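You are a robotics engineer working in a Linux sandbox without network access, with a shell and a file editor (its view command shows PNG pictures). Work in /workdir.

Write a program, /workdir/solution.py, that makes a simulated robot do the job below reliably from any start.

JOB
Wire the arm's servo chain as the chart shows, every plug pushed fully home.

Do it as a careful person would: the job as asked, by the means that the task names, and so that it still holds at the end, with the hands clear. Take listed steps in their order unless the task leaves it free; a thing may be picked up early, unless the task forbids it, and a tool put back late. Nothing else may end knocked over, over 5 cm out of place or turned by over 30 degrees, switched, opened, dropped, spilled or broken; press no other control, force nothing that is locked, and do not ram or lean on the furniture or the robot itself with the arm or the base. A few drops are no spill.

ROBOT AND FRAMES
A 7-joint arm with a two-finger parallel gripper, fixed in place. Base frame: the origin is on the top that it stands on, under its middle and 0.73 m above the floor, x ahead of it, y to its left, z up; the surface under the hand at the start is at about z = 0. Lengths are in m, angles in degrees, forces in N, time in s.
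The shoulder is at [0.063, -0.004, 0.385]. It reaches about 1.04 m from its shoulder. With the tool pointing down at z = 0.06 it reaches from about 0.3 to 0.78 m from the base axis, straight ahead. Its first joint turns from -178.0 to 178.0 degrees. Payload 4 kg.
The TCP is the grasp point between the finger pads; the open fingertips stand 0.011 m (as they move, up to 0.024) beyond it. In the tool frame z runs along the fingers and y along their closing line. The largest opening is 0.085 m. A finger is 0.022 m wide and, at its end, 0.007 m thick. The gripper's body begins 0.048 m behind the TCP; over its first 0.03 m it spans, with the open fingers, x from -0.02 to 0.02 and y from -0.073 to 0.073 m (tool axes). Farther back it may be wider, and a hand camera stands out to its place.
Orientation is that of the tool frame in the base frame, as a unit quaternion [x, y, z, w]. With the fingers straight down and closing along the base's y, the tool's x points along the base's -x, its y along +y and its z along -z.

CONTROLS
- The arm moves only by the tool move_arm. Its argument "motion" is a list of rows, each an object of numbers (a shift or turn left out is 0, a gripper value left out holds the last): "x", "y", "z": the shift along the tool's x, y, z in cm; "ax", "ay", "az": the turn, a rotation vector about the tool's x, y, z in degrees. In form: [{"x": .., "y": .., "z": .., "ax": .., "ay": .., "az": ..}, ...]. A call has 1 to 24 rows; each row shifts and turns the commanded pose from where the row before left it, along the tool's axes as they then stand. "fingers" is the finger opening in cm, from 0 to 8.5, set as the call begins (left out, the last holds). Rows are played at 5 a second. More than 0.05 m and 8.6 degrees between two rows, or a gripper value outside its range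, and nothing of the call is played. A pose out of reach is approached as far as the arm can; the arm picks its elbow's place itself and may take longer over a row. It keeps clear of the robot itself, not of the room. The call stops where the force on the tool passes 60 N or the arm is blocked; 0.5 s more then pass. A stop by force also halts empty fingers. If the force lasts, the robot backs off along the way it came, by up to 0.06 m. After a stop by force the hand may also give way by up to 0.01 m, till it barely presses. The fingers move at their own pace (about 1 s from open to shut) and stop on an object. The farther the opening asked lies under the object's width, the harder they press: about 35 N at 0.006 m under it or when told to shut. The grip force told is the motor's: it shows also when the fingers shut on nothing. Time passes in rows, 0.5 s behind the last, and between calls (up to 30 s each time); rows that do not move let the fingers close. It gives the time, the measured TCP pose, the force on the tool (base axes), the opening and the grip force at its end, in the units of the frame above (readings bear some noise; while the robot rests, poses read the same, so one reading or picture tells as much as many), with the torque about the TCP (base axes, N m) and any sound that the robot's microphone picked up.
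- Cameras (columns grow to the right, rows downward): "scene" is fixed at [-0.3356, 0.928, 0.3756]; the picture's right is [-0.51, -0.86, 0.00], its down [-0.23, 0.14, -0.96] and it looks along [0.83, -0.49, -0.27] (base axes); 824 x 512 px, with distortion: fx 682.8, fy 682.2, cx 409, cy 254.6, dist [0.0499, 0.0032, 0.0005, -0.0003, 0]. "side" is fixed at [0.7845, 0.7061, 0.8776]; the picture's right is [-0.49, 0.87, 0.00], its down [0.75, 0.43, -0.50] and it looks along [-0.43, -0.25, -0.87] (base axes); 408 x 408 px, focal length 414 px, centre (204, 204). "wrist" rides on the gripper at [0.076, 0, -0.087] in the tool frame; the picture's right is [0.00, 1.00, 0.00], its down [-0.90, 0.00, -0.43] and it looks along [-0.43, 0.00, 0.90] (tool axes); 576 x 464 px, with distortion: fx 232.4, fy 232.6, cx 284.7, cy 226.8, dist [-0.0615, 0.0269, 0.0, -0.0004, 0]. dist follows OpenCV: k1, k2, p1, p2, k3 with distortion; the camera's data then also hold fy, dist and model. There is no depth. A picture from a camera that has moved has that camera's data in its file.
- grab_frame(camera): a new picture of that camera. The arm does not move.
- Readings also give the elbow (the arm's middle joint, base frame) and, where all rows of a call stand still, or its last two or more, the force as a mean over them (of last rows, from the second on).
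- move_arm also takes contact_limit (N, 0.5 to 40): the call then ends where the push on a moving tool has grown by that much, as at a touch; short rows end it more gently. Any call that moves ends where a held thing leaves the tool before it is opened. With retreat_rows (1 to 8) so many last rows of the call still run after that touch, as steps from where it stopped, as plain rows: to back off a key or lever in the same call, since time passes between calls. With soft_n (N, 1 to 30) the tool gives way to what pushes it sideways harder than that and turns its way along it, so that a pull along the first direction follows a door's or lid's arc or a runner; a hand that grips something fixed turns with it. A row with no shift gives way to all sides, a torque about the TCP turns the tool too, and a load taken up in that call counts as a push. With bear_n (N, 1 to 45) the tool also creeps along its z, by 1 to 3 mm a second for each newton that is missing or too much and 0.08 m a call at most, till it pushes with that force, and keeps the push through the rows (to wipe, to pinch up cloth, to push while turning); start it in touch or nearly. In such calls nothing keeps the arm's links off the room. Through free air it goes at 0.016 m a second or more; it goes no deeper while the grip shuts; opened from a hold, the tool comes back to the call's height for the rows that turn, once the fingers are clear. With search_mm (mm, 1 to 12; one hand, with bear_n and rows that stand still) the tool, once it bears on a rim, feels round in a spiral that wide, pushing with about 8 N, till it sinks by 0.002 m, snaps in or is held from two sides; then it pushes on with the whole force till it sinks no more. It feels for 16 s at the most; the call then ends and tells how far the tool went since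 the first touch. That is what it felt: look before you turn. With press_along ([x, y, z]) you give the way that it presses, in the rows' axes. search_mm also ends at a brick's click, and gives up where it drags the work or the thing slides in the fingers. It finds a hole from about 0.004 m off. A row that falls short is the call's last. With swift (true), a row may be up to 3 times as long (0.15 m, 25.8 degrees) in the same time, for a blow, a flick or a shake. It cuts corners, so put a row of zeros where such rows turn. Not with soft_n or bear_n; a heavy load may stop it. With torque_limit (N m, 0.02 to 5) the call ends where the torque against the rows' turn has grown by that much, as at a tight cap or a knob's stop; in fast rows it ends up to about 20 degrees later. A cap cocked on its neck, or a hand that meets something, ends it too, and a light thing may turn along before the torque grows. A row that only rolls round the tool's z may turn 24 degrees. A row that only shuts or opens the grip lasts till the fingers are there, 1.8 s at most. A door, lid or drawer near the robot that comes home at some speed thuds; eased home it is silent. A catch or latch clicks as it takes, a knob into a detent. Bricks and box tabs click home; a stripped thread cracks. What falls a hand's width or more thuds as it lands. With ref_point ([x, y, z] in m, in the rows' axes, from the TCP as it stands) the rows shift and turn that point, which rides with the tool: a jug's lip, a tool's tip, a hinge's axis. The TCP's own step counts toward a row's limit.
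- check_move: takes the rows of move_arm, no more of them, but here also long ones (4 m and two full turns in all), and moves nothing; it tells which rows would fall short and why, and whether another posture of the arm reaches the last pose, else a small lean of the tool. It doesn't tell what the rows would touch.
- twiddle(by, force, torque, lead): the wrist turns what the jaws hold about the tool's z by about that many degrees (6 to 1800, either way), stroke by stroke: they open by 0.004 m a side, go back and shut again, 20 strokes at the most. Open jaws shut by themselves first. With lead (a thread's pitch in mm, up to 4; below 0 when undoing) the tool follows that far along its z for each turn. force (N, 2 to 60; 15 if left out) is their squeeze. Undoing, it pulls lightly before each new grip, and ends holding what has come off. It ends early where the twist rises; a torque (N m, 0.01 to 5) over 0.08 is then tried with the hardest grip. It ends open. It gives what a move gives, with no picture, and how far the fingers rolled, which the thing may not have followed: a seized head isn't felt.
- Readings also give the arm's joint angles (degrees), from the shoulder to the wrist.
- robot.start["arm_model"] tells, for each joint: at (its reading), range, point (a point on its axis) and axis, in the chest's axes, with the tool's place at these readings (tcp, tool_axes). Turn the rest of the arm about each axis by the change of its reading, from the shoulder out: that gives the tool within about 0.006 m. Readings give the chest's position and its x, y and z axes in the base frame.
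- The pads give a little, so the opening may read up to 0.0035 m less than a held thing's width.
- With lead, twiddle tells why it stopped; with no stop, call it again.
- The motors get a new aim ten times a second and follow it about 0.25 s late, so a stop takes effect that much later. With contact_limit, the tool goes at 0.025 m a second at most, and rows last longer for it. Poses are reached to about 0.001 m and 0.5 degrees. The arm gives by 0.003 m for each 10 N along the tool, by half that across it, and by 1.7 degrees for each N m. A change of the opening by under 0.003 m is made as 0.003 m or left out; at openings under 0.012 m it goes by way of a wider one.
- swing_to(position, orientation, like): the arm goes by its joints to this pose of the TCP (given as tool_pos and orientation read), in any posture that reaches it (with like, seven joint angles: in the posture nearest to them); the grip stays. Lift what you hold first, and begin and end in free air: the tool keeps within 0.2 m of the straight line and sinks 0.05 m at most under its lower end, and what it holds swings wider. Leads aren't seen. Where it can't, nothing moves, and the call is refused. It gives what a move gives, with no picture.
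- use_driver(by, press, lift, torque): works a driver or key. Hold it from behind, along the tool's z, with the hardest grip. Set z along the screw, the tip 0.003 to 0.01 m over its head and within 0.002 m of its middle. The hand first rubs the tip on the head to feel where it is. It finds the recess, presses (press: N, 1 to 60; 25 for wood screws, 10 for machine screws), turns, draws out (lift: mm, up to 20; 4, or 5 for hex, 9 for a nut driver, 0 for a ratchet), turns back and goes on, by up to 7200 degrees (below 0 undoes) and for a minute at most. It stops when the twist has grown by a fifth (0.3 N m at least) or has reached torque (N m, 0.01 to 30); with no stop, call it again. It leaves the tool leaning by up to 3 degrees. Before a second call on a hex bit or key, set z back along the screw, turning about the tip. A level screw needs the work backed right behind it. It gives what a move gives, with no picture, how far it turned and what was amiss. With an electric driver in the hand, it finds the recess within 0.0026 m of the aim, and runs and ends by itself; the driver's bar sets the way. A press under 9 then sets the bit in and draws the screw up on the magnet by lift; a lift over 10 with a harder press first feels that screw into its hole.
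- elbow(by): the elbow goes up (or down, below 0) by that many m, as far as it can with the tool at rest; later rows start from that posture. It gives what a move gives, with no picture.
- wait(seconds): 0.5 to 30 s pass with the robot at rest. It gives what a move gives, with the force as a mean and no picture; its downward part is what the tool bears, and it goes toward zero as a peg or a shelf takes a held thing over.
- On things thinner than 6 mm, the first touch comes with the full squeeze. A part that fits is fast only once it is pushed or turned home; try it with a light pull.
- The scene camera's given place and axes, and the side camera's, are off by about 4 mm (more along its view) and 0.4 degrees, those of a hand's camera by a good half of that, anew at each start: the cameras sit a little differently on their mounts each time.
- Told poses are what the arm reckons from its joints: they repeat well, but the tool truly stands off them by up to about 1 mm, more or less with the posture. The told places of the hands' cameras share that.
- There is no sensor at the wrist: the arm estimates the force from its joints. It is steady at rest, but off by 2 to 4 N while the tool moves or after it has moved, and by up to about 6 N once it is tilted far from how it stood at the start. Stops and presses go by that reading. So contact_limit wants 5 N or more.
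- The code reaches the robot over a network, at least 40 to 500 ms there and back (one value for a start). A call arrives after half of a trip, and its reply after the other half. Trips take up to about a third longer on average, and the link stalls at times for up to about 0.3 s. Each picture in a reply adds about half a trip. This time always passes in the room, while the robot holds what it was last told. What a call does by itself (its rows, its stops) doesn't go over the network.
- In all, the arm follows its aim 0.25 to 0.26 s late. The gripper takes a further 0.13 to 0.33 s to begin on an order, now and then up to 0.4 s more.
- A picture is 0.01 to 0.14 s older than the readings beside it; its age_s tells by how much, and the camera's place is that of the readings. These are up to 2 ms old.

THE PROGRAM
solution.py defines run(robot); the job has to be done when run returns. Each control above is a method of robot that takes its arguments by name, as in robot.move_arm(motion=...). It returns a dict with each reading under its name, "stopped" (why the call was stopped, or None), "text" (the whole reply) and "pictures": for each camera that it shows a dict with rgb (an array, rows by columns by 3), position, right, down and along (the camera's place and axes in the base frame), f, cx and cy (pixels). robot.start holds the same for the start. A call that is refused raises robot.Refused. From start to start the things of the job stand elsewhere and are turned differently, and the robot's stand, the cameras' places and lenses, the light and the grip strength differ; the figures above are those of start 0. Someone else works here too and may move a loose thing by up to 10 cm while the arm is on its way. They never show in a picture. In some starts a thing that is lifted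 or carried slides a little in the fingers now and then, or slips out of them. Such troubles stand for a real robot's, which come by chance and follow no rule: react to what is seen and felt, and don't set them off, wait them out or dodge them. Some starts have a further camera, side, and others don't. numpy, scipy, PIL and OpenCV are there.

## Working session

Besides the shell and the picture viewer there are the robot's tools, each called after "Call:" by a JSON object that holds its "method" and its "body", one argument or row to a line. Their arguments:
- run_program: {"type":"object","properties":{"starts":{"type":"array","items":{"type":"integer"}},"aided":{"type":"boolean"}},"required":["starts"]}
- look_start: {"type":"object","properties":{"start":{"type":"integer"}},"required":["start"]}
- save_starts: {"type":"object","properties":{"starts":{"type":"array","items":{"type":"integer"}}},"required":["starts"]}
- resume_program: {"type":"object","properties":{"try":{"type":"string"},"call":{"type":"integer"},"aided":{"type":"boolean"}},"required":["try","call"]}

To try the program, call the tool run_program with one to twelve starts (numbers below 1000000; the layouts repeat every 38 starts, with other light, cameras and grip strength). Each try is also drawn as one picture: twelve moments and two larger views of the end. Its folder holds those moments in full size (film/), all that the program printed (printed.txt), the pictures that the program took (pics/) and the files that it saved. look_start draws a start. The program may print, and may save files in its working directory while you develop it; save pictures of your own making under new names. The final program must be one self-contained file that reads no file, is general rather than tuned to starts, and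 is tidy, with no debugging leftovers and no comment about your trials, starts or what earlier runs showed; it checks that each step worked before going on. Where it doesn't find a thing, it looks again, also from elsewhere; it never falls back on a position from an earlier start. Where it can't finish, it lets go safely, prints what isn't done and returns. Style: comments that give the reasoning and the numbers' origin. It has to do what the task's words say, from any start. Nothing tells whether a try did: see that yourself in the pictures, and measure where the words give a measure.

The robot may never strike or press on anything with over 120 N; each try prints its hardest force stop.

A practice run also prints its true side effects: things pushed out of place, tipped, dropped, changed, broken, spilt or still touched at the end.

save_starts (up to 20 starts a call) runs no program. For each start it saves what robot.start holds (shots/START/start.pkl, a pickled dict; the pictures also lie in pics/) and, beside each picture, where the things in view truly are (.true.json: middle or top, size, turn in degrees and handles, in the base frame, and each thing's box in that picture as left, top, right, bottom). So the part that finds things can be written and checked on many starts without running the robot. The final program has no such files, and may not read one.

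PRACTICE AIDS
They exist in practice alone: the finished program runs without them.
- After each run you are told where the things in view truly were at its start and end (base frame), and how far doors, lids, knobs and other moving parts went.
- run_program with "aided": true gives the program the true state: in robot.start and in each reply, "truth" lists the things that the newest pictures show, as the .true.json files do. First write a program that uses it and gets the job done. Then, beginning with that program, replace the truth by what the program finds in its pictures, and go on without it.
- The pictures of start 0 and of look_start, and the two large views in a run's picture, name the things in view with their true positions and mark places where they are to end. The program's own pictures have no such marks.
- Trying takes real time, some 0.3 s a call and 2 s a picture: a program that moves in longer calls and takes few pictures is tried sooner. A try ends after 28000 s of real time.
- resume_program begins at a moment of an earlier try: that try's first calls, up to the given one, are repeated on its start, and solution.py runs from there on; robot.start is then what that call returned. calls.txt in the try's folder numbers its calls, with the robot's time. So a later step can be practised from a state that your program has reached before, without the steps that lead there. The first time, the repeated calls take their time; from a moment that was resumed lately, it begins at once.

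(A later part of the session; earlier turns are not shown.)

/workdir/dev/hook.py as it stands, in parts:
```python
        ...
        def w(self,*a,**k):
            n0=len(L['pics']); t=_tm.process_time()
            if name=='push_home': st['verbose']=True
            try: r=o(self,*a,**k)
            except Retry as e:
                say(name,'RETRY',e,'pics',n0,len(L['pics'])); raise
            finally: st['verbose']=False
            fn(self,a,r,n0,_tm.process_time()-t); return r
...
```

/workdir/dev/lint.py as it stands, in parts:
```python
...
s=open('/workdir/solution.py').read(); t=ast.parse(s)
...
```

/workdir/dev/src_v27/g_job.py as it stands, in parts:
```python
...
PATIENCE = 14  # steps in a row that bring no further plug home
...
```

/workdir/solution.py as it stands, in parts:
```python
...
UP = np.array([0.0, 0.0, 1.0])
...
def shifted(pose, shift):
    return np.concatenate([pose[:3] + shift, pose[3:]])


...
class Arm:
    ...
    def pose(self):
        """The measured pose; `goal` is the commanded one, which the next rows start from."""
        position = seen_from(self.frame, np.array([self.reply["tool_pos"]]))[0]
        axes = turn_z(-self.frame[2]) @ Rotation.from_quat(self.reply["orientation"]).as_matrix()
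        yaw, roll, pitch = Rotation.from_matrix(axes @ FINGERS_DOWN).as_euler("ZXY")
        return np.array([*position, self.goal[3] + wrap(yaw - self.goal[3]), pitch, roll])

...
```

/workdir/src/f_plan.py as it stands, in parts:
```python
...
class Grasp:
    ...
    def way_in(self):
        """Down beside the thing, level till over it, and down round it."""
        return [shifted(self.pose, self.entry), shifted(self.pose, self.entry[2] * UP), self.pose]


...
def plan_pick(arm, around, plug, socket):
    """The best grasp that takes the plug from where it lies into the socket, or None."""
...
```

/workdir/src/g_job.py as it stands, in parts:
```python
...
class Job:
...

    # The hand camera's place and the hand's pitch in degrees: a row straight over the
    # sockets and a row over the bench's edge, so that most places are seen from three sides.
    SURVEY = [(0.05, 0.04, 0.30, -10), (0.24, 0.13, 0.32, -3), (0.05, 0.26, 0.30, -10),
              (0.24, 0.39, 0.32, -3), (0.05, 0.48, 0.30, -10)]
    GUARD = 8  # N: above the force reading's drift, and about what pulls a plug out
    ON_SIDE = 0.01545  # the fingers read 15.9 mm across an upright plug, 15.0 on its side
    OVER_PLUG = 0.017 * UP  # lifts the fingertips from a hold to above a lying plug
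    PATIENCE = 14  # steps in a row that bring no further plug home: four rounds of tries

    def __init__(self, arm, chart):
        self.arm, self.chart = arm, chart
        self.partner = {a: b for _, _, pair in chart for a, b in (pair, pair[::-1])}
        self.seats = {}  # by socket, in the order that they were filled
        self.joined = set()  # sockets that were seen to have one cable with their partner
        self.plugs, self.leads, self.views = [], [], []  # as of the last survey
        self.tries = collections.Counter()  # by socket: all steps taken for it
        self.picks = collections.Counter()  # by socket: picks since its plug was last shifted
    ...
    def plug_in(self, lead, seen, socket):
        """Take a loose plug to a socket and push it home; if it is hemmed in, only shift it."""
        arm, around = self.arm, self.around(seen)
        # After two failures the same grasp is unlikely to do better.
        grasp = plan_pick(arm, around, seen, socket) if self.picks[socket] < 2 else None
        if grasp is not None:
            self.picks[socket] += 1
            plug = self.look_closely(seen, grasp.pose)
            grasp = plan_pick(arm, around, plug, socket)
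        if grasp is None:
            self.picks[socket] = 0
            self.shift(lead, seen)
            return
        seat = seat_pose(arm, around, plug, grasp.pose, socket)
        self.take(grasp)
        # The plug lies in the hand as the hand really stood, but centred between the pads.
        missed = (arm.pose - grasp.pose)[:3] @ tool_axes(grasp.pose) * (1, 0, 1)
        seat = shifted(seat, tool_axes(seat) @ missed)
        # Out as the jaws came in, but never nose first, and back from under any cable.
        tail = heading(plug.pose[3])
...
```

```bash
cd /workdir; awk '/next [01]</{p=1} /next [2-9]</{p=0} p' runs/046_start146/trace.txt | cut -c1-125 | head -130; echo; awk '/next [01]</{p=1} /next [2-9]</{p=0} p' runs/046_start142/trace.txt | cut -c1-125 | head -40
```

```text
 538.7 next 1<-(112 27 8|-12)
 554.2  close (112.2 26.7 7.5|-11 0 0) pics 75
 562.4  take p-6 r-18 o26 c2.3 w17.1
 570.5  pre#77 [-5 -0 24 y0 t90]
 572.7    mv (15.6 88.4 67.5|0 -6 0) at (21.5 87.7 68.1|0 -7 -0) F [ 8.6 -2.5 -1.5] w 16.4  
 573.7    mv (9.2 88.4 67.5|0 -4 0) at (19.6 87.6 68.2|0 -6 -1) F [14.9 -4.2 -5.2] w 16.1  
 574.6    mv (3.6 88.4 67.5|0 -4 0) at (18.8 87.6 69.0|1 -6 -1) F [20.4 -6.6 -6.7] w 16.1  
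 575.6    mv (-0.8 88.4 67.5|0 -4 0) at (18.5 88.1 69.6|1 -6 -1) F [24.6 -7.2 -6.9] w 16.1  
 576.3    mv (-4.4 88.4 67.5|0 -3 0) at (17.6 88.3 70.2|1 -6 -1) F [28.  -8.2 -7.3] w 16.1  
 577.9    mv (17.6 88.4 67.5|0 -6 0) at (17.7 87.7 70.5|0 -6 -0) F [0.4 0.5 2.9] w 16.1  
 577.9  stuck3
 578.8    mv (11.1 88.4 64.8|0 0 0) at (20.2 87.7 68.8|0 -1 -1) F [ 9.9 -2.7  2.6] w 16.1  
 579.8    mv (5.2 88.4 64.8|0 2 0) at (16.3 87.7 68.0|0 0 -1) F [13.7 -3.7 -1. ] w 16.1  ['heard: snap']
 580.9    mv (16.3 88.4 64.8|0 0 0) at (16.3 87.4 68.1|0 0 -0) F [-0.2  1.1  4. ] w 16.1  
 580.9  home
 597.1 survey 9 pics 78 83 cpu 15 q3=-13 costs [7, 8, 8, 9, 8] [[2, 5], [4, 7], [3, 6], [8, 9], [1]] gaps 3:0.0 6:1.0 5:1.0 2
 597.1 next 0<-(90 -21 8|47)
 619.0  close (89.5 -21.6 7.5|47 0 0) pics 83
 627.2  take p0 r-18 o26 c2.1 w16.8
 632.2  pre#85 [-6 0 24 y-0 t90]
 634.5    mv (17.3 5.5 66.2|0 -0 -12) at (24.6 4.6 67.5|0 -1 -13) F [ 9.2 -3.  -2.4] w 16.4  
 635.6    mv (10.8 5.5 66.2|0 2 -12) at (23.2 4.9 68.2|1 -0 -12) F [15.  -4.  -2.6] w 16.1  
 636.5    mv (4.8 5.5 66.2|0 2 -12) at (22.7 5.3 68.7|1 -0 -13) F [20.7 -6.3 -4.7] w 16.1  
 637.5    mv (-0.0 5.5 66.2|0 2 -12) at (22.1 5.7 69.2|1 -0 -13) F [25.5 -7.4 -5.1] w 16.1  
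 638.2    mv (-3.5 5.5 66.2|0 3 -12) at (20.6 6.5 71.0|1 -0 -13) F [28.2 -8.  -5.2] w 16.1  
 639.9    mv (20.6 5.5 66.2|0 0 -12) at (20.9 5.3 70.8|-0 0 -12) F [-0.6  5.   6.7] w 16.1  
 639.9  stuck4
 640.9    mv (13.9 4.9 63.4|0 6 -12) at (23.7 5.3 69.2|0 5 -12) F [8.7 2.5 5.8] w 16.1  
 642.0    mv (7.8 4.9 63.4|0 8 -12) at (24.0 5.5 68.9|0 5 -12) F [16.3 -2.4  1.7] w 16.1  
 642.9    mv (3.6 4.9 63.4|0 8 -12) at (23.6 5.7 68.9|1 5 -13) F [20.6 -3.2  0.4] w 16.1  
 643.9    mv (-0.5 4.9 63.4|0 8 -12) at (23.4 5.5 69.2|1 6 -13) F [25.6 -6.8 -1.2] w 16.1  
 644.6    mv (-3.1 4.9 63.4|0 9 -12) at (23.0 5.8 69.5|1 5 -13) F [28.4 -7.3 -2.2] w 16.1  
 646.4    mv (23.0 4.9 63.4|0 6 -12) at (24.0 5.1 68.8|0 6 -12) F [-0.5  4.3  8.3] w 16.1  
 646.4  stuck4
 647.8    mv (8.7 6.0 68.8|0 -6 -12) at (18.4 6.3 74.2|0 -7 -12) F [11.3 -1.6  0.8] w 16.1  
 648.7    mv (4.4 6.0 68.8|0 -4 -12) at (18.9 6.5 73.9|0 -6 -13) F [16.8 -3.6 -0.2] w 16.1  
 649.6    mv (0.3 6.0 68.8|0 -4 -12) at (18.8 6.5 73.9|0 -6 -13) F [20.8 -4.7 -1.4] w 16.1  
 650.4    mv (-3.7 6.0 68.8|0 -4 -12) at (18.0 6.8 74.4|1 -7 -13) F [25.1 -6.9 -2.7] w 16.1  
 651.2    mv (-6.7 6.0 68.8|0 -3 -12) at (16.8 7.4 75.6|1 -6 -13) F [25.7 -4.4 -0.8] w 16.1  
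 652.8    mv (16.8 6.0 68.8|0 -6 -12) at (18.8 5.7 73.3|-0 -6 -12) F [1.6 1.6 4.2] w 16.1  
 652.8  stuck3
 654.6    mv (15.0 4.2 60.3|0 12 -12) at (24.5 5.7 68.7|1 11 -13) F [9.8 0.5 7.7] w 16.1  
 655.8    mv (8.2 4.2 60.3|0 14 -12) at (24.4 5.8 68.6|1 11 -13) F [13.5 -1.9  5.5] w 16.1  
 656.7    mv (0.4 4.2 60.3|0 14 -12) at (23.6 5.8 68.7|1 10 -13) F [21.8 -3.2  3.5] w 16.1  
 657.7    mv (-4.4 4.2 60.3|0 14 -12) at (23.3 6.1 68.8|1 10 -13) F [27.9 -6.4  0.7] w 16.1  
 658.4    mv (-7.0 4.2 60.3|0 15 -12) at (23.2 6.3 68.9|1 10 -13) F [30.6 -7.4  0.2] w 16.1  
 660.5    mv (23.2 4.2 60.3|0 12 -12) at (24.7 5.6 68.7|0 11 -13) F [0.3 2.3 9.7] w 16.1  
 660.5  stuck2
 662.4  noSQ
 662.4  sq#86 [-3 0 27 y0 t74]
 665.4    mv (17.3 4.0 66.3|0 0 -12) at (22.7 6.2 67.1|0 -1 -12) F [ 4.9  2.1 -0.3] w 16.1  
 666.6    mv (7.7 4.0 66.3|0 2 -12) at (22.7 6.9 67.1|1 -1 -13) F [15.4 -3.5 -5.7] w 16.1  
 667.5    mv (1.9 4.0 66.3|0 2 -12) at (21.4 7.3 69.2|1 -1 -13) F [19.  -2.3 -3.3] w 16.1  
 668.5    mv (-4.2 4.0 66.3|0 2 -12) at (11.3 7.0 73.1|0 1 -12) F [14.   3.5  3. ] w 16.1  
 670.0    mv (11.3 4.0 66.3|0 0 -12) at (12.0 4.7 67.2|0 -1 -12) F [-1.1  1.8 -0.2] w 16.1  
 670.0  slid-5
 675.9  !stop3
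 675.9    mv (88.2 -13.9 43.8|47 -0 -18) at (88.2 -13.9 43.8|47 -0 -18) F [-0.6  2.4  2. ] w 16.1 stopped in row 9: the force
 683.4 plug_in RETRY the plug did not go in as it was held pics 83 87
 696.3 survey 10 pics 87 92 cpu 20 q3=-3 costs [7, 8, 8, 8, 9] [[4, 7], [3, 6], [2, 5], [8, 9], [1]] gaps 3:0.0 6:1.0 5:0.8 2
 696.3 next 0<-(97 -16 8|53)
 723.0  close (96.7 -15.8 7.5|52 0 0) pics 92
 732.0  take p0 r-18 o26 c1.7 w16.8
 737.2  pre#94 [-7 -0 24 y-0 t90]
 739.4    mv (17.9 4.7 67.1|0 0 -12) at (25.7 4.4 67.4|0 -1 -12) F [ 9.6 -1.7 -1.4] w 16.1  
 740.3    mv (11.2 4.7 67.1|0 2 -12) at (24.2 4.9 68.2|0 -0 -12) F [15.8 -3.7 -3.9] w 16.1  
 741.3    mv (5.3 4.7 67.1|0 2 -12) at (23.6 5.1 68.7|1 -0 -13) F [21.6 -5.9 -5.1] w 16.1  
 742.2    mv (0.7 4.7 67.1|0 2 -12) at (22.5 5.9 70.3|1 -0 -13) F [25.  -5.5 -4.5] w 16.1  
 743.2    mv (-3.6 4.7 67.1|0 3 -12) at (21.3 6.1 71.8|0 -0 -13) F [27.5 -5.  -3.9] w 16.1  
 744.8    mv (21.3 4.7 67.1|0 0 -12) at (21.9 5.3 71.8|-0 0 -12) F [-1.   6.4  6.9] w 16.1  
 744.8  stuck4
 745.7    mv (14.8 4.1 64.2|0 6 -12) at (24.5 5.4 70.0|-0 5 -12) F [8.1 3.3 4.9] w 16.1  
 746.7    mv (8.5 4.1 64.2|0 8 -12) at (24.8 5.6 69.6|0 6 -12) F [14.8  1.1  0.8] w 16.1  
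 747.6    mv (3.4 4.1 64.2|0 8 -12) at (24.6 5.8 69.7|0 5 -13) F [20.5 -1.1 -1.5] w 16.1  
 748.4    mv (-0.4 4.1 64.2|0 8 -12) at (24.5 6.1 69.7|1 5 -13) F [24.  -2.9 -2.5] w 16.1  
 749.1    mv (-3.9 4.1 64.2|0 9 -12) at (23.4 5.9 70.5|1 6 -13) F [27.8 -3.3 -3.7] w 16.1  
 750.9    mv (23.4 4.1 64.2|0 6 -12) at (24.2 5.0 70.5|-0 6 -12) F [-1.6  7.8  7.3] w 16.1  
 750.9  stuck4
 752.2    mv (9.0 5.3 69.7|0 -6 -12) at (18.3 6.3 75.0|0 -7 -12) F [9.5 3.  2.8] w 16.1  
 753.2    mv (4.1 5.3 69.7|0 -4 -12) at (18.7 6.3 74.7|0 -6 -12) F [14.7 -1.3 -0.2] w 16.1  
 754.1    mv (-0.6 5.3 69.7|0 -4 -12) at (18.6 6.6 74.7|1 -6 -13) F [19.8 -1.6 -1.7] w 16.1  
 754.9    mv (-4.5 5.3 69.7|0 -4 -12) at (18.3 7.2 75.2|1 -6 -13) F [23.8 -3.2 -2.1] w 16.1  
 755.7    mv (-7.8 5.3 69.7|0 -3 -12) at (17.0 7.3 76.5|0 -7 -13) F [27.  -3.5 -1.9] w 16.1  
 757.2    mv (17.0 5.3 69.7|0 -6 -12) at (19.6 5.1 71.9|0 -6 -12) F [3.5 2.5 2.5] w 16.1  
 757.2  stuck3
 760.3    mv (15.4 3.5 61.1|0 12 -12) at (28.1 5.1 68.0|1 10 -13) F [13.1 -0.8  3. ] w 16.1  
 761.2    mv (9.5 3.5 61.1|0 14 -12) at (25.9 6.1 70.1|1 11 -13) F [15.1 -0.8  4. ] w 16.1  
 762.2    mv (1.6 3.5 61.1|0 14 -12) at (25.1 6.3 70.1|1 11 -13) F [23.1 -3.6  2.3] w 16.1  
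 763.1    mv (-3.5 3.5 61.1|0 14 -12) at (24.7 6.6 70.1|1 11 -14) F [27.9 -5.4  0.8] w 16.1  
 763.9    mv (-7.5 3.5 61.1|0 15 -12) at (24.1 6.6 70.4|2 10 -14) F [31.8 -6.7 -0.6] w 16.1  
 765.9    mv (24.1 3.5 61.1|0 12 -12) at (24.9 5.7 70.0|0 11 -13) F [0.9 2.6 9. ] w 16.1  
 765.9  stuck2
 767.8  noSQ
 767.8  sq#95 [-1 -0 26 y-0 t70]
 770.3    mv (17.9 4.5 66.2|-0 -0 -12) at (22.5 6.8 66.6|0 -1 -12) F [ 4.4  1.3 -0.1] w 16.1  
 771.4    mv (8.8 4.5 66.2|-0 2 -12) at (22.3 7.8 67.7|1 -0 -12) F [13.4 -1.3 -2.3] w 16.1  
 772.4    mv (2.4 4.5 66.2|0 2 -12) at (22.1 8.0 67.8|1 -1 -12) F [19.  -3.8 -3.4] w 16.1  
 773.4    mv (-2.8 4.5 66.2|0 2 -12) at (20.6 8.9 69.9|1 -0 -13) F [22.2 -1.7 -2.1] w 16.1  
 774.3    mv (-7.9 4.5 66.2|0 3 -12) at (11.4 9.0 73.1|1 0 -12) F [17.   2.9  4.6] w 16.1  
 776.4    mv (11.4 4.5 66.2|0 -0 -12) at (13.0 6.1 66.8|0 -1 -13) F [-1.6  1.8  1. ] w 16.1  
 776.4  slid-6
 782.5  !stop3
 782.5    mv (95.4 -7.5 43.9|52 -0 -18) at (95.4 -7.5 43.9|52 -0 -18) F [-0.1  2.1  1.8] w 16.1 stopped in row 10: the force 
 790.1 plug_in RETRY the plug did not go in as it was held pics 92 96
 802.0 survey 11 pics 96 101 cpu 20 q3=59 costs [7, 8, 8, 8, 8] [[2, 5], [3, 6], [4, 7], [8, 9], [1]] gaps 3:0.8 6:0.0 5:0.5 
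 802.0 next 0<-(102 -10 8|55)
 835.5  take p15 r-15 o32 c0.8 w17.1
 850.6  shifted to (93.4 51.0 180.5|56 15 -15)
 861.6 survey 12 pics 101 106 cpu 22 q3=17 costs [7, 8, 8, 8, 13] [[4, 7], [3, 6], [8, 9], [2, 5], [1]] gaps 3:0.5 6:0.2 5:0.
 861.6 next 0<-(81 28 8|46)
 888.4  close (81.4 28.2 7.5|46 0 0) pics 106
 896.2  take p0 r-12 o26 c0.9 w16.4
 901.1  pre#108 [-7 -0 22 y0 t90]
 903.3    mv (18.5 4.9 64.4|0 0 -12) at (26.4 4.3 64.5|0 -1 -12) F [ 9.1 -4.  -3.4] w 16.4  
 904.4    mv (11.6 4.9 64.4|0 2 -12) at (22.7 4.2 64.3|1 0 -12) F [14.4 -7.1 -7.6] w 16.1  
 905.4    mv (5.0 4.9 64.4|0 2 -12) at (22.1 4.5 64.3|1 0 -13) F [19.7 -9.3 -8.8] w 16.1  
 906.3    mv (-0.8 4.9 64.4|0 2 -12) at (18.1 4.6 64.5|1 0 -13) F [22.5 -9.9 -8.7] w 16.1  ['heard: snap']
 907.7    mv (18.1 4.9 64.4|0 0 -12) at (18.1 4.0 64.7|0 -0 -12) F [ 2.1 -0.6 -0.9] w 16.1  
 907.7  home
 923.7 survey 13 pics 109 114 cpu 22 q3=10 costs [7, 7, 8, 8, 9] [[3, 6], [2, 5], [4, 7], [8, 9], [0, 1]] gaps 3:0.0 6:1.0 5:
 956.1  take p-6 r0 o26 c0.4 w16.1
 957.3    mv (6.1 88.0 67.6|-0 -6 0) at (14.5 87.5 67.9|0 -7 -1) F [ 7.3 -4.7 -0.5] w 16.1  
 958.2    mv (0.8 88.0 67.6|0 -4 0) at (14.7 87.6 67.7|0 -6 -1) F [14.4 -6.9 -2.1] w 16.1  
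 959.0    mv (-3.1 88.0 67.6|0 -4 0) at (14.7 87.9 67.8|1 -6 -1) F [19.2 -8.8 -3.6] w 16.1  
 959.7    mv (-6.5 88.0 67.6|0 -4 0) at (14.7 87.9 67.9|1 -6 -1) F [23.5 -8.8 -4.3] w 16.1  
 960.5    mv (-8.9 88.0 67.6|0 -3 0) at (14.5 88.1 68.2|1 -6 -1) F [ 26. -10.  -5.] w 16.1  
 962.0    mv (14.5 88.0 67.6|0 -6 0) at (14.5 87.2 68.2|-0 -6 -0) F [-2.2  0.8  0. ] w 16.1  
 962.0  stuck-0
 968.6  AGAIN1 g0.5
 978.7  take p0 r0 o26 c0.1 w16.1

 609.3 next 1<-(63 21 8|18)
 628.9  close (63.6 20.7 7.5|18 0 0) pics 75
 637.7  take p0 r-12 o32 c0.7 w16.6
 644.9  pre#77 [-4 0 22 y0 t90]
 648.1    mv (18.7 88.2 64.5|0 -0 0) at (23.6 87.8 65.2|0 -1 -1) F [ 7.1 -5.4 -4.2] w 16.6  
 649.5    mv (10.5 88.2 64.5|0 2 0) at (21.0 88.1 65.2|1 -0 -1) F [13.6 -6.8 -4.9] w 16.6  
 650.8    mv (3.2 88.2 64.5|0 2 0) at (17.0 88.0 65.2|1 -0 -1) F [17.3 -7.2 -6.5] w 15.8  ['heard: snap']
 652.2    mv (17.0 88.2 64.5|0 -0 0) at (17.0 87.4 65.2|-0 -0 -0) F [ 2.7 -0.8 -0.9] w 15.8  
 652.2  home
 671.4 survey 9 pics 78 83 cpu 13 q3=-9 costs [7, 8, 8, 8, 8] [[2, 5], [4, 7], [3, 6], [8, 9], [1]] gaps 6:0.0 3:0.0 4:0.0 7:
 671.4 next 0<-(75 -24 8|36)
 690.7  close (74.9 -24.1 7.5|36 0 0) pics 83
 699.3  take p6 r-18 o26 c2.5 w17.3
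 704.1  pre#85 [-6 -1 25 y-0 t90]
 707.3    mv (20.6 7.4 65.8|-0 6 -18) at (27.1 7.3 67.4|0 5 -18) F [ 7.9 -3.  -0.3] w 16.6  
 708.5    mv (12.8 7.4 65.8|0 8 -18) at (25.1 7.6 67.8|0 6 -18) F [13.4 -5.4  0.5] w 16.6  
 709.7    mv (5.3 7.4 65.8|0 8 -18) at (24.6 8.1 68.3|1 6 -18) F [19.2 -8.9 -2. ] w 15.8  
 711.0    mv (-0.8 7.4 65.8|0 8 -18) at (23.4 8.7 69.0|1 6 -19) F [26.2 -8.9 -2.6] w 15.8  
 712.0    mv (-4.2 7.4 65.8|0 9 -18) at (22.9 9.2 70.2|1 6 -18) F [29.4 -9.7 -3. ] w 15.8  
 714.0    mv (22.9 7.4 65.8|0 6 -18) at (23.3 8.5 70.0|-0 6 -18) F [-1.1  4.   5.5] w 15.8  
 714.0  stuck3
 715.3    mv (16.2 6.4 62.7|0 12 -18) at (25.9 8.2 67.9|0 11 -18) F [9.  1.8 4.6] w 15.8  
 716.5    mv (10.7 6.4 62.7|0 14 -18) at (25.7 8.3 67.5|1 12 -18) F [13.   0.3  2.9] w 15.8  
 717.7    mv (4.5 6.4 62.7|0 14 -18) at (25.1 8.5 67.8|1 12 -18) F [20.4 -2.4 -0.6] w 15.8  
 718.8    mv (0.7 6.4 62.7|0 14 -18) at (21.5 8.3 68.1|0 12 -18) F [21.2 -2.8  0.6] w 15.8  ['heard: snap']
 720.6    mv (21.5 6.4 62.7|0 12 -18) at (21.5 7.6 68.0|-0 12 -18) F [-3.   5.8  9.2] w 15.8  
 720.6  home
 722.5    mv (21.5 6.4 62.7|0 12 -18) at (21.5 7.7 67.9|-0 12 -18) F [-0.8 -0.8  1.6] w 25.9  
 722.5    mv (21.5 6.4 62.7|0 12 -18) at (21.5 7.7 67.9|-0 12 -18) F [-0.8 -0.8  1.6] w 25.9  
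 740.7 survey 10 pics 86 91 cpu 20 q3=-12 costs [8, 8, 8, 8, 9] [[3, 6], [2, 5], [8, 9], [4, 7], [0, 1]] gaps 6:0.0 3:0.0 4:0
 773.3  take p0 r0 o26 c0.1 w15.8
 774.7    mv (9.0 88.0 65.2|-0 0 -0) at (18.5 87.5 65.5|0 -1 -1) F [13.  -5.6  0.2] w 15.8  
 775.8    mv (5.9 88.0 65.2|0 2 0) at (18.8 87.6 65.2|1 -0 -1) F [16.5 -7.8  0.3] w 15.8  
 777.0    mv (1.6 88.0 65.2|0 2 0) at (18.7 87.8 65.2|1 -0 -1) F [21.6 -9.6  0.8] w 15.8  
 778.0    mv (-1.8 88.0 65.2|0 2 0) at (19.0 88.2 65.0|1 -0 -1) F [ 25.9 -10.7  -2.4] w 15.8  
 779.1    mv (-4.3 88.0 65.2|0 3 0) at (18.8 88.3 65.1|1 -0 -1) F [ 29.1 -11.1  -3.4] w 15.8  
 780.9    mv (18.8 88.0 65.2|0 0 0) at (19.2 87.5 64.8|0 0 -0) F [-1.8 -1.2  1. ] w 15.8  
 780.9  stuck1
 788.2  AGAIN1 g0.2
 797.8  take p0 r0 o26 c0.1 w15.8
```

```bash
cd /workdir/dev; cat > t69.py <<'E'
import glob,re,collections
rows=[]
for d in sorted(glob.glob('/workdir/runs/*/trace.txt')):
    n=d.split('/')[-2]
    if int(n[:3])<26 or n[:3] in('044','045'): continue
    for blk in re.split(r'\n(?=[ \d.]+ survey )',open(d).read()):
        q=re.search(r'next (\d+)<',blk); t=re.search(r' take p(\S+) r(\S+) o(\d+) c(\S+) w(\S+)( e\S+)?',blk)
        if not q or not t or ' close (' not in blk or 'shifted' in blk or 'TURNED' in blk: continue
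        out=re.findall(r'\n[ \d.]+ (home|stuck-?\d+|slid-?\d+|blocked\d+)',blk)
        rows.append((float(t[4]),n,int(q[1]),t[1],t[2],t[3],t[6] or '',out))
b=collections.defaultdict(lambda:[0,0,0])
for r in rows:
    k=min(int(r[0]/0.3),6); b[k][0]+=1; b[k][1]+=r[-1]==['home']; b[k][2]+='home' in r[-1]
for k in sorted(b): print('%.1f'%(k*.3),b[k])
for r in sorted(rows):
    if r[0]>=1.0: print(r)
E
python t69.py
```

```text
0.0 [524, 516, 524]
0.3 [37, 31, 37]
0.6 [15, 9, 12]
0.9 [10, 9, 10]
1.2 [5, 4, 5]
1.5 [8, 2, 5]
1.8 [10, 1, 9]
(1.0, '027_start46', 5, '6', '0', '26', ' e24,0,0', ['home'])
(1.0, '041_start154', 4, '12', '0', '26', ' e-0,-40,12', ['home'])
(1.1, '030_start128', 1, '0', '0', '32', '', ['blocked8', 'home'])
(1.1, '033_start130', 1, '0', '-12', '26', '', ['home'])
(1.2, '026_start29', 0, '0', '-15', '26', '', ['home'])
(1.2, '027_start67', 0, '0', '-15', '26', '', ['home'])
(1.2, '028_start67', 0, '0', '-15', '26', '', ['home'])
(1.2, '030_start143', 0, '0', '-15', '26', '', ['home'])
(1.3, '027_start67', 1, '0', '0', '26', '', ['stuck3', 'home'])
(1.6, '026_start34', 7, '12', '0', '22', '', ['home'])
(1.7, '026_start16', 0, '6', '-15', '26', '', ['stuck5', 'home'])
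(1.7, '026_start32', 0, '6', '-15', '26', '', ['stuck5', 'stuck5', 'stuck-2', 'slid-5'])
(1.7, '026_start32', 0, '6', '-15', '26', '', ['stuck5', 'stuck5', 'stuck4', 'slid-6'])
(1.7, '026_start32', 1, '-6', '-15', '26', '', ['stuck3', 'home'])
(1.7, '027_start54', 0, '6', '-15', '26', '', ['home'])
(1.7, '027_start66', 0, '6', '-15', '26', '', ['stuck4', 'home'])
(1.7, '046_start146', 0, '0', '-18', '26', '', ['stuck4', 'stuck4', 'stuck3', 'stuck2', 'slid-6'])
(1.9, '027_start70', 1, '-6', '-15', '32', '', ['stuck3', 'home'])
(1.9, '030_start129', 0, '6', '-15', '26', '', ['stuck3', 'home'])
(2.0, '033_start167', 0, '0', '-18', '32', '', ['stuck1', 'stuck-2', 'home'])
(2.0, '033_start191', 6, '12', '0', '26', ' e24,-0,0', ['home'])
(2.1, '046_start146', 0, '0', '-18', '26', '', ['stuck4', 'stuck4', 'stuck3', 'stuck2', 'slid-5'])
(2.2, '026_start15', 0, '6', '-15', '26', '', ['stuck3', 'home'])
(2.3, '027_start53', 0, '0', '-15', '26', '', ['stuck3', 'home'])
(2.3, '046_start146', 1, '-6', '-18', '26', '', ['stuck3', 'home'])
(2.5, '033_start130', 0, '6', '-18', '26', '', ['stuck3', 'home'])
(2.5, '046_start142', 0, '6', '-18', '26', '', ['stuck3', 'home'])
```

```bash
cd /workdir; python - <<'E'
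p='src/g_job.py'; s=open(p).read()
old='''        grasp = plan_pick(arm, around, seen, socket) if self.picks[socket] < 2 else None
        if grasp is not None:
            self.picks[socket] += 1
'''
new='''        grasp = plan_pick(arm, around, seen, socket) if self.picks[socket] < 2 else None
        # A hand that leans far holds a plug by its top alone, and it tilts under the push.
        # So such a plug is first dragged nearer.
        if grasp is not None and self.tries[socket] == 1 and grasp.leans_far(seen):
            grasp = None
        if grasp is not None:
            self.picks[socket] += 1
'''
assert old in s; s=s.replace(old,new)
old="    PATIENCE = 14  # steps in a row that bring no further plug home: four rounds of tries\n"
new="    PATIENCE = 24  # steps in a row that bring no further plug home: eight rounds of tries\n"
assert old in s; s=s.replace(old,new)
open(p,'w').write(s)
p='src/f_plan.py'; s=open(p).read()
old='''        return [shifted(self.pose, self.entry), shifted(self.pose, self.entry[2] * UP), self.pose]
'''
new=old+'''
    def leans_far(self, plug):
        """Whether the pads are so far off square that one of them misses the plug's axis."""
        return abs(self.pose[5] - plug.pose[5]) > np.radians(15)
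'''
assert old in s; s=s.replace(old,new)
open(p,'w').write(s)
E
sh mk.sh final; python dev/lint.py; awk 'length>100' solution.py; diff solution.py dev/final_v32.py; python - <<'E'
import numpy as np
# height of each pad's tip over the bench for a lean, opening 26 mm, closed on 16 mm
for r in (12,18):
    a=np.radians(r); dip=(0.013+0.007)*np.sin(a); z=max(0.005,dip+0.0005); print(r,'mid %.1f'%(z*1e3),'high pad %.1f low pad %.1f'%((z+0.008*np.sin(a))*1e3,(z-0.008*np.sin(a))*1e3))
E
```

```text
undefined set()
unused {'run', '__init__', '_'}
blank runs []
986,989d985
<     def leans_far(self, plug):
<         """Whether the pads are so far off square that one of them misses the plug's axis."""
<         return abs(self.pose[5] - plug.pose[5]) > np.radians(15)
< 
1446c1442
<     PATIENCE = 24  # steps in a row that bring no further plug home: eight rounds of tries
---
>     PATIENCE = 14  # steps in a row that bring no further plug home: four rounds of tries
1614,1617d1609
<         # A hand that leans far holds a plug by its top alone, and it tilts under the push.
<         # So such a plug is first dragged nearer.
<         if grasp is not None and self.tries[socket] == 1 and grasp.leans_far(seen):
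<             grasp = None
12 mid 5.0 high pad 6.7 low pad 3.3
18 mid 6.7 high pad 9.2 low pad 4.2
```

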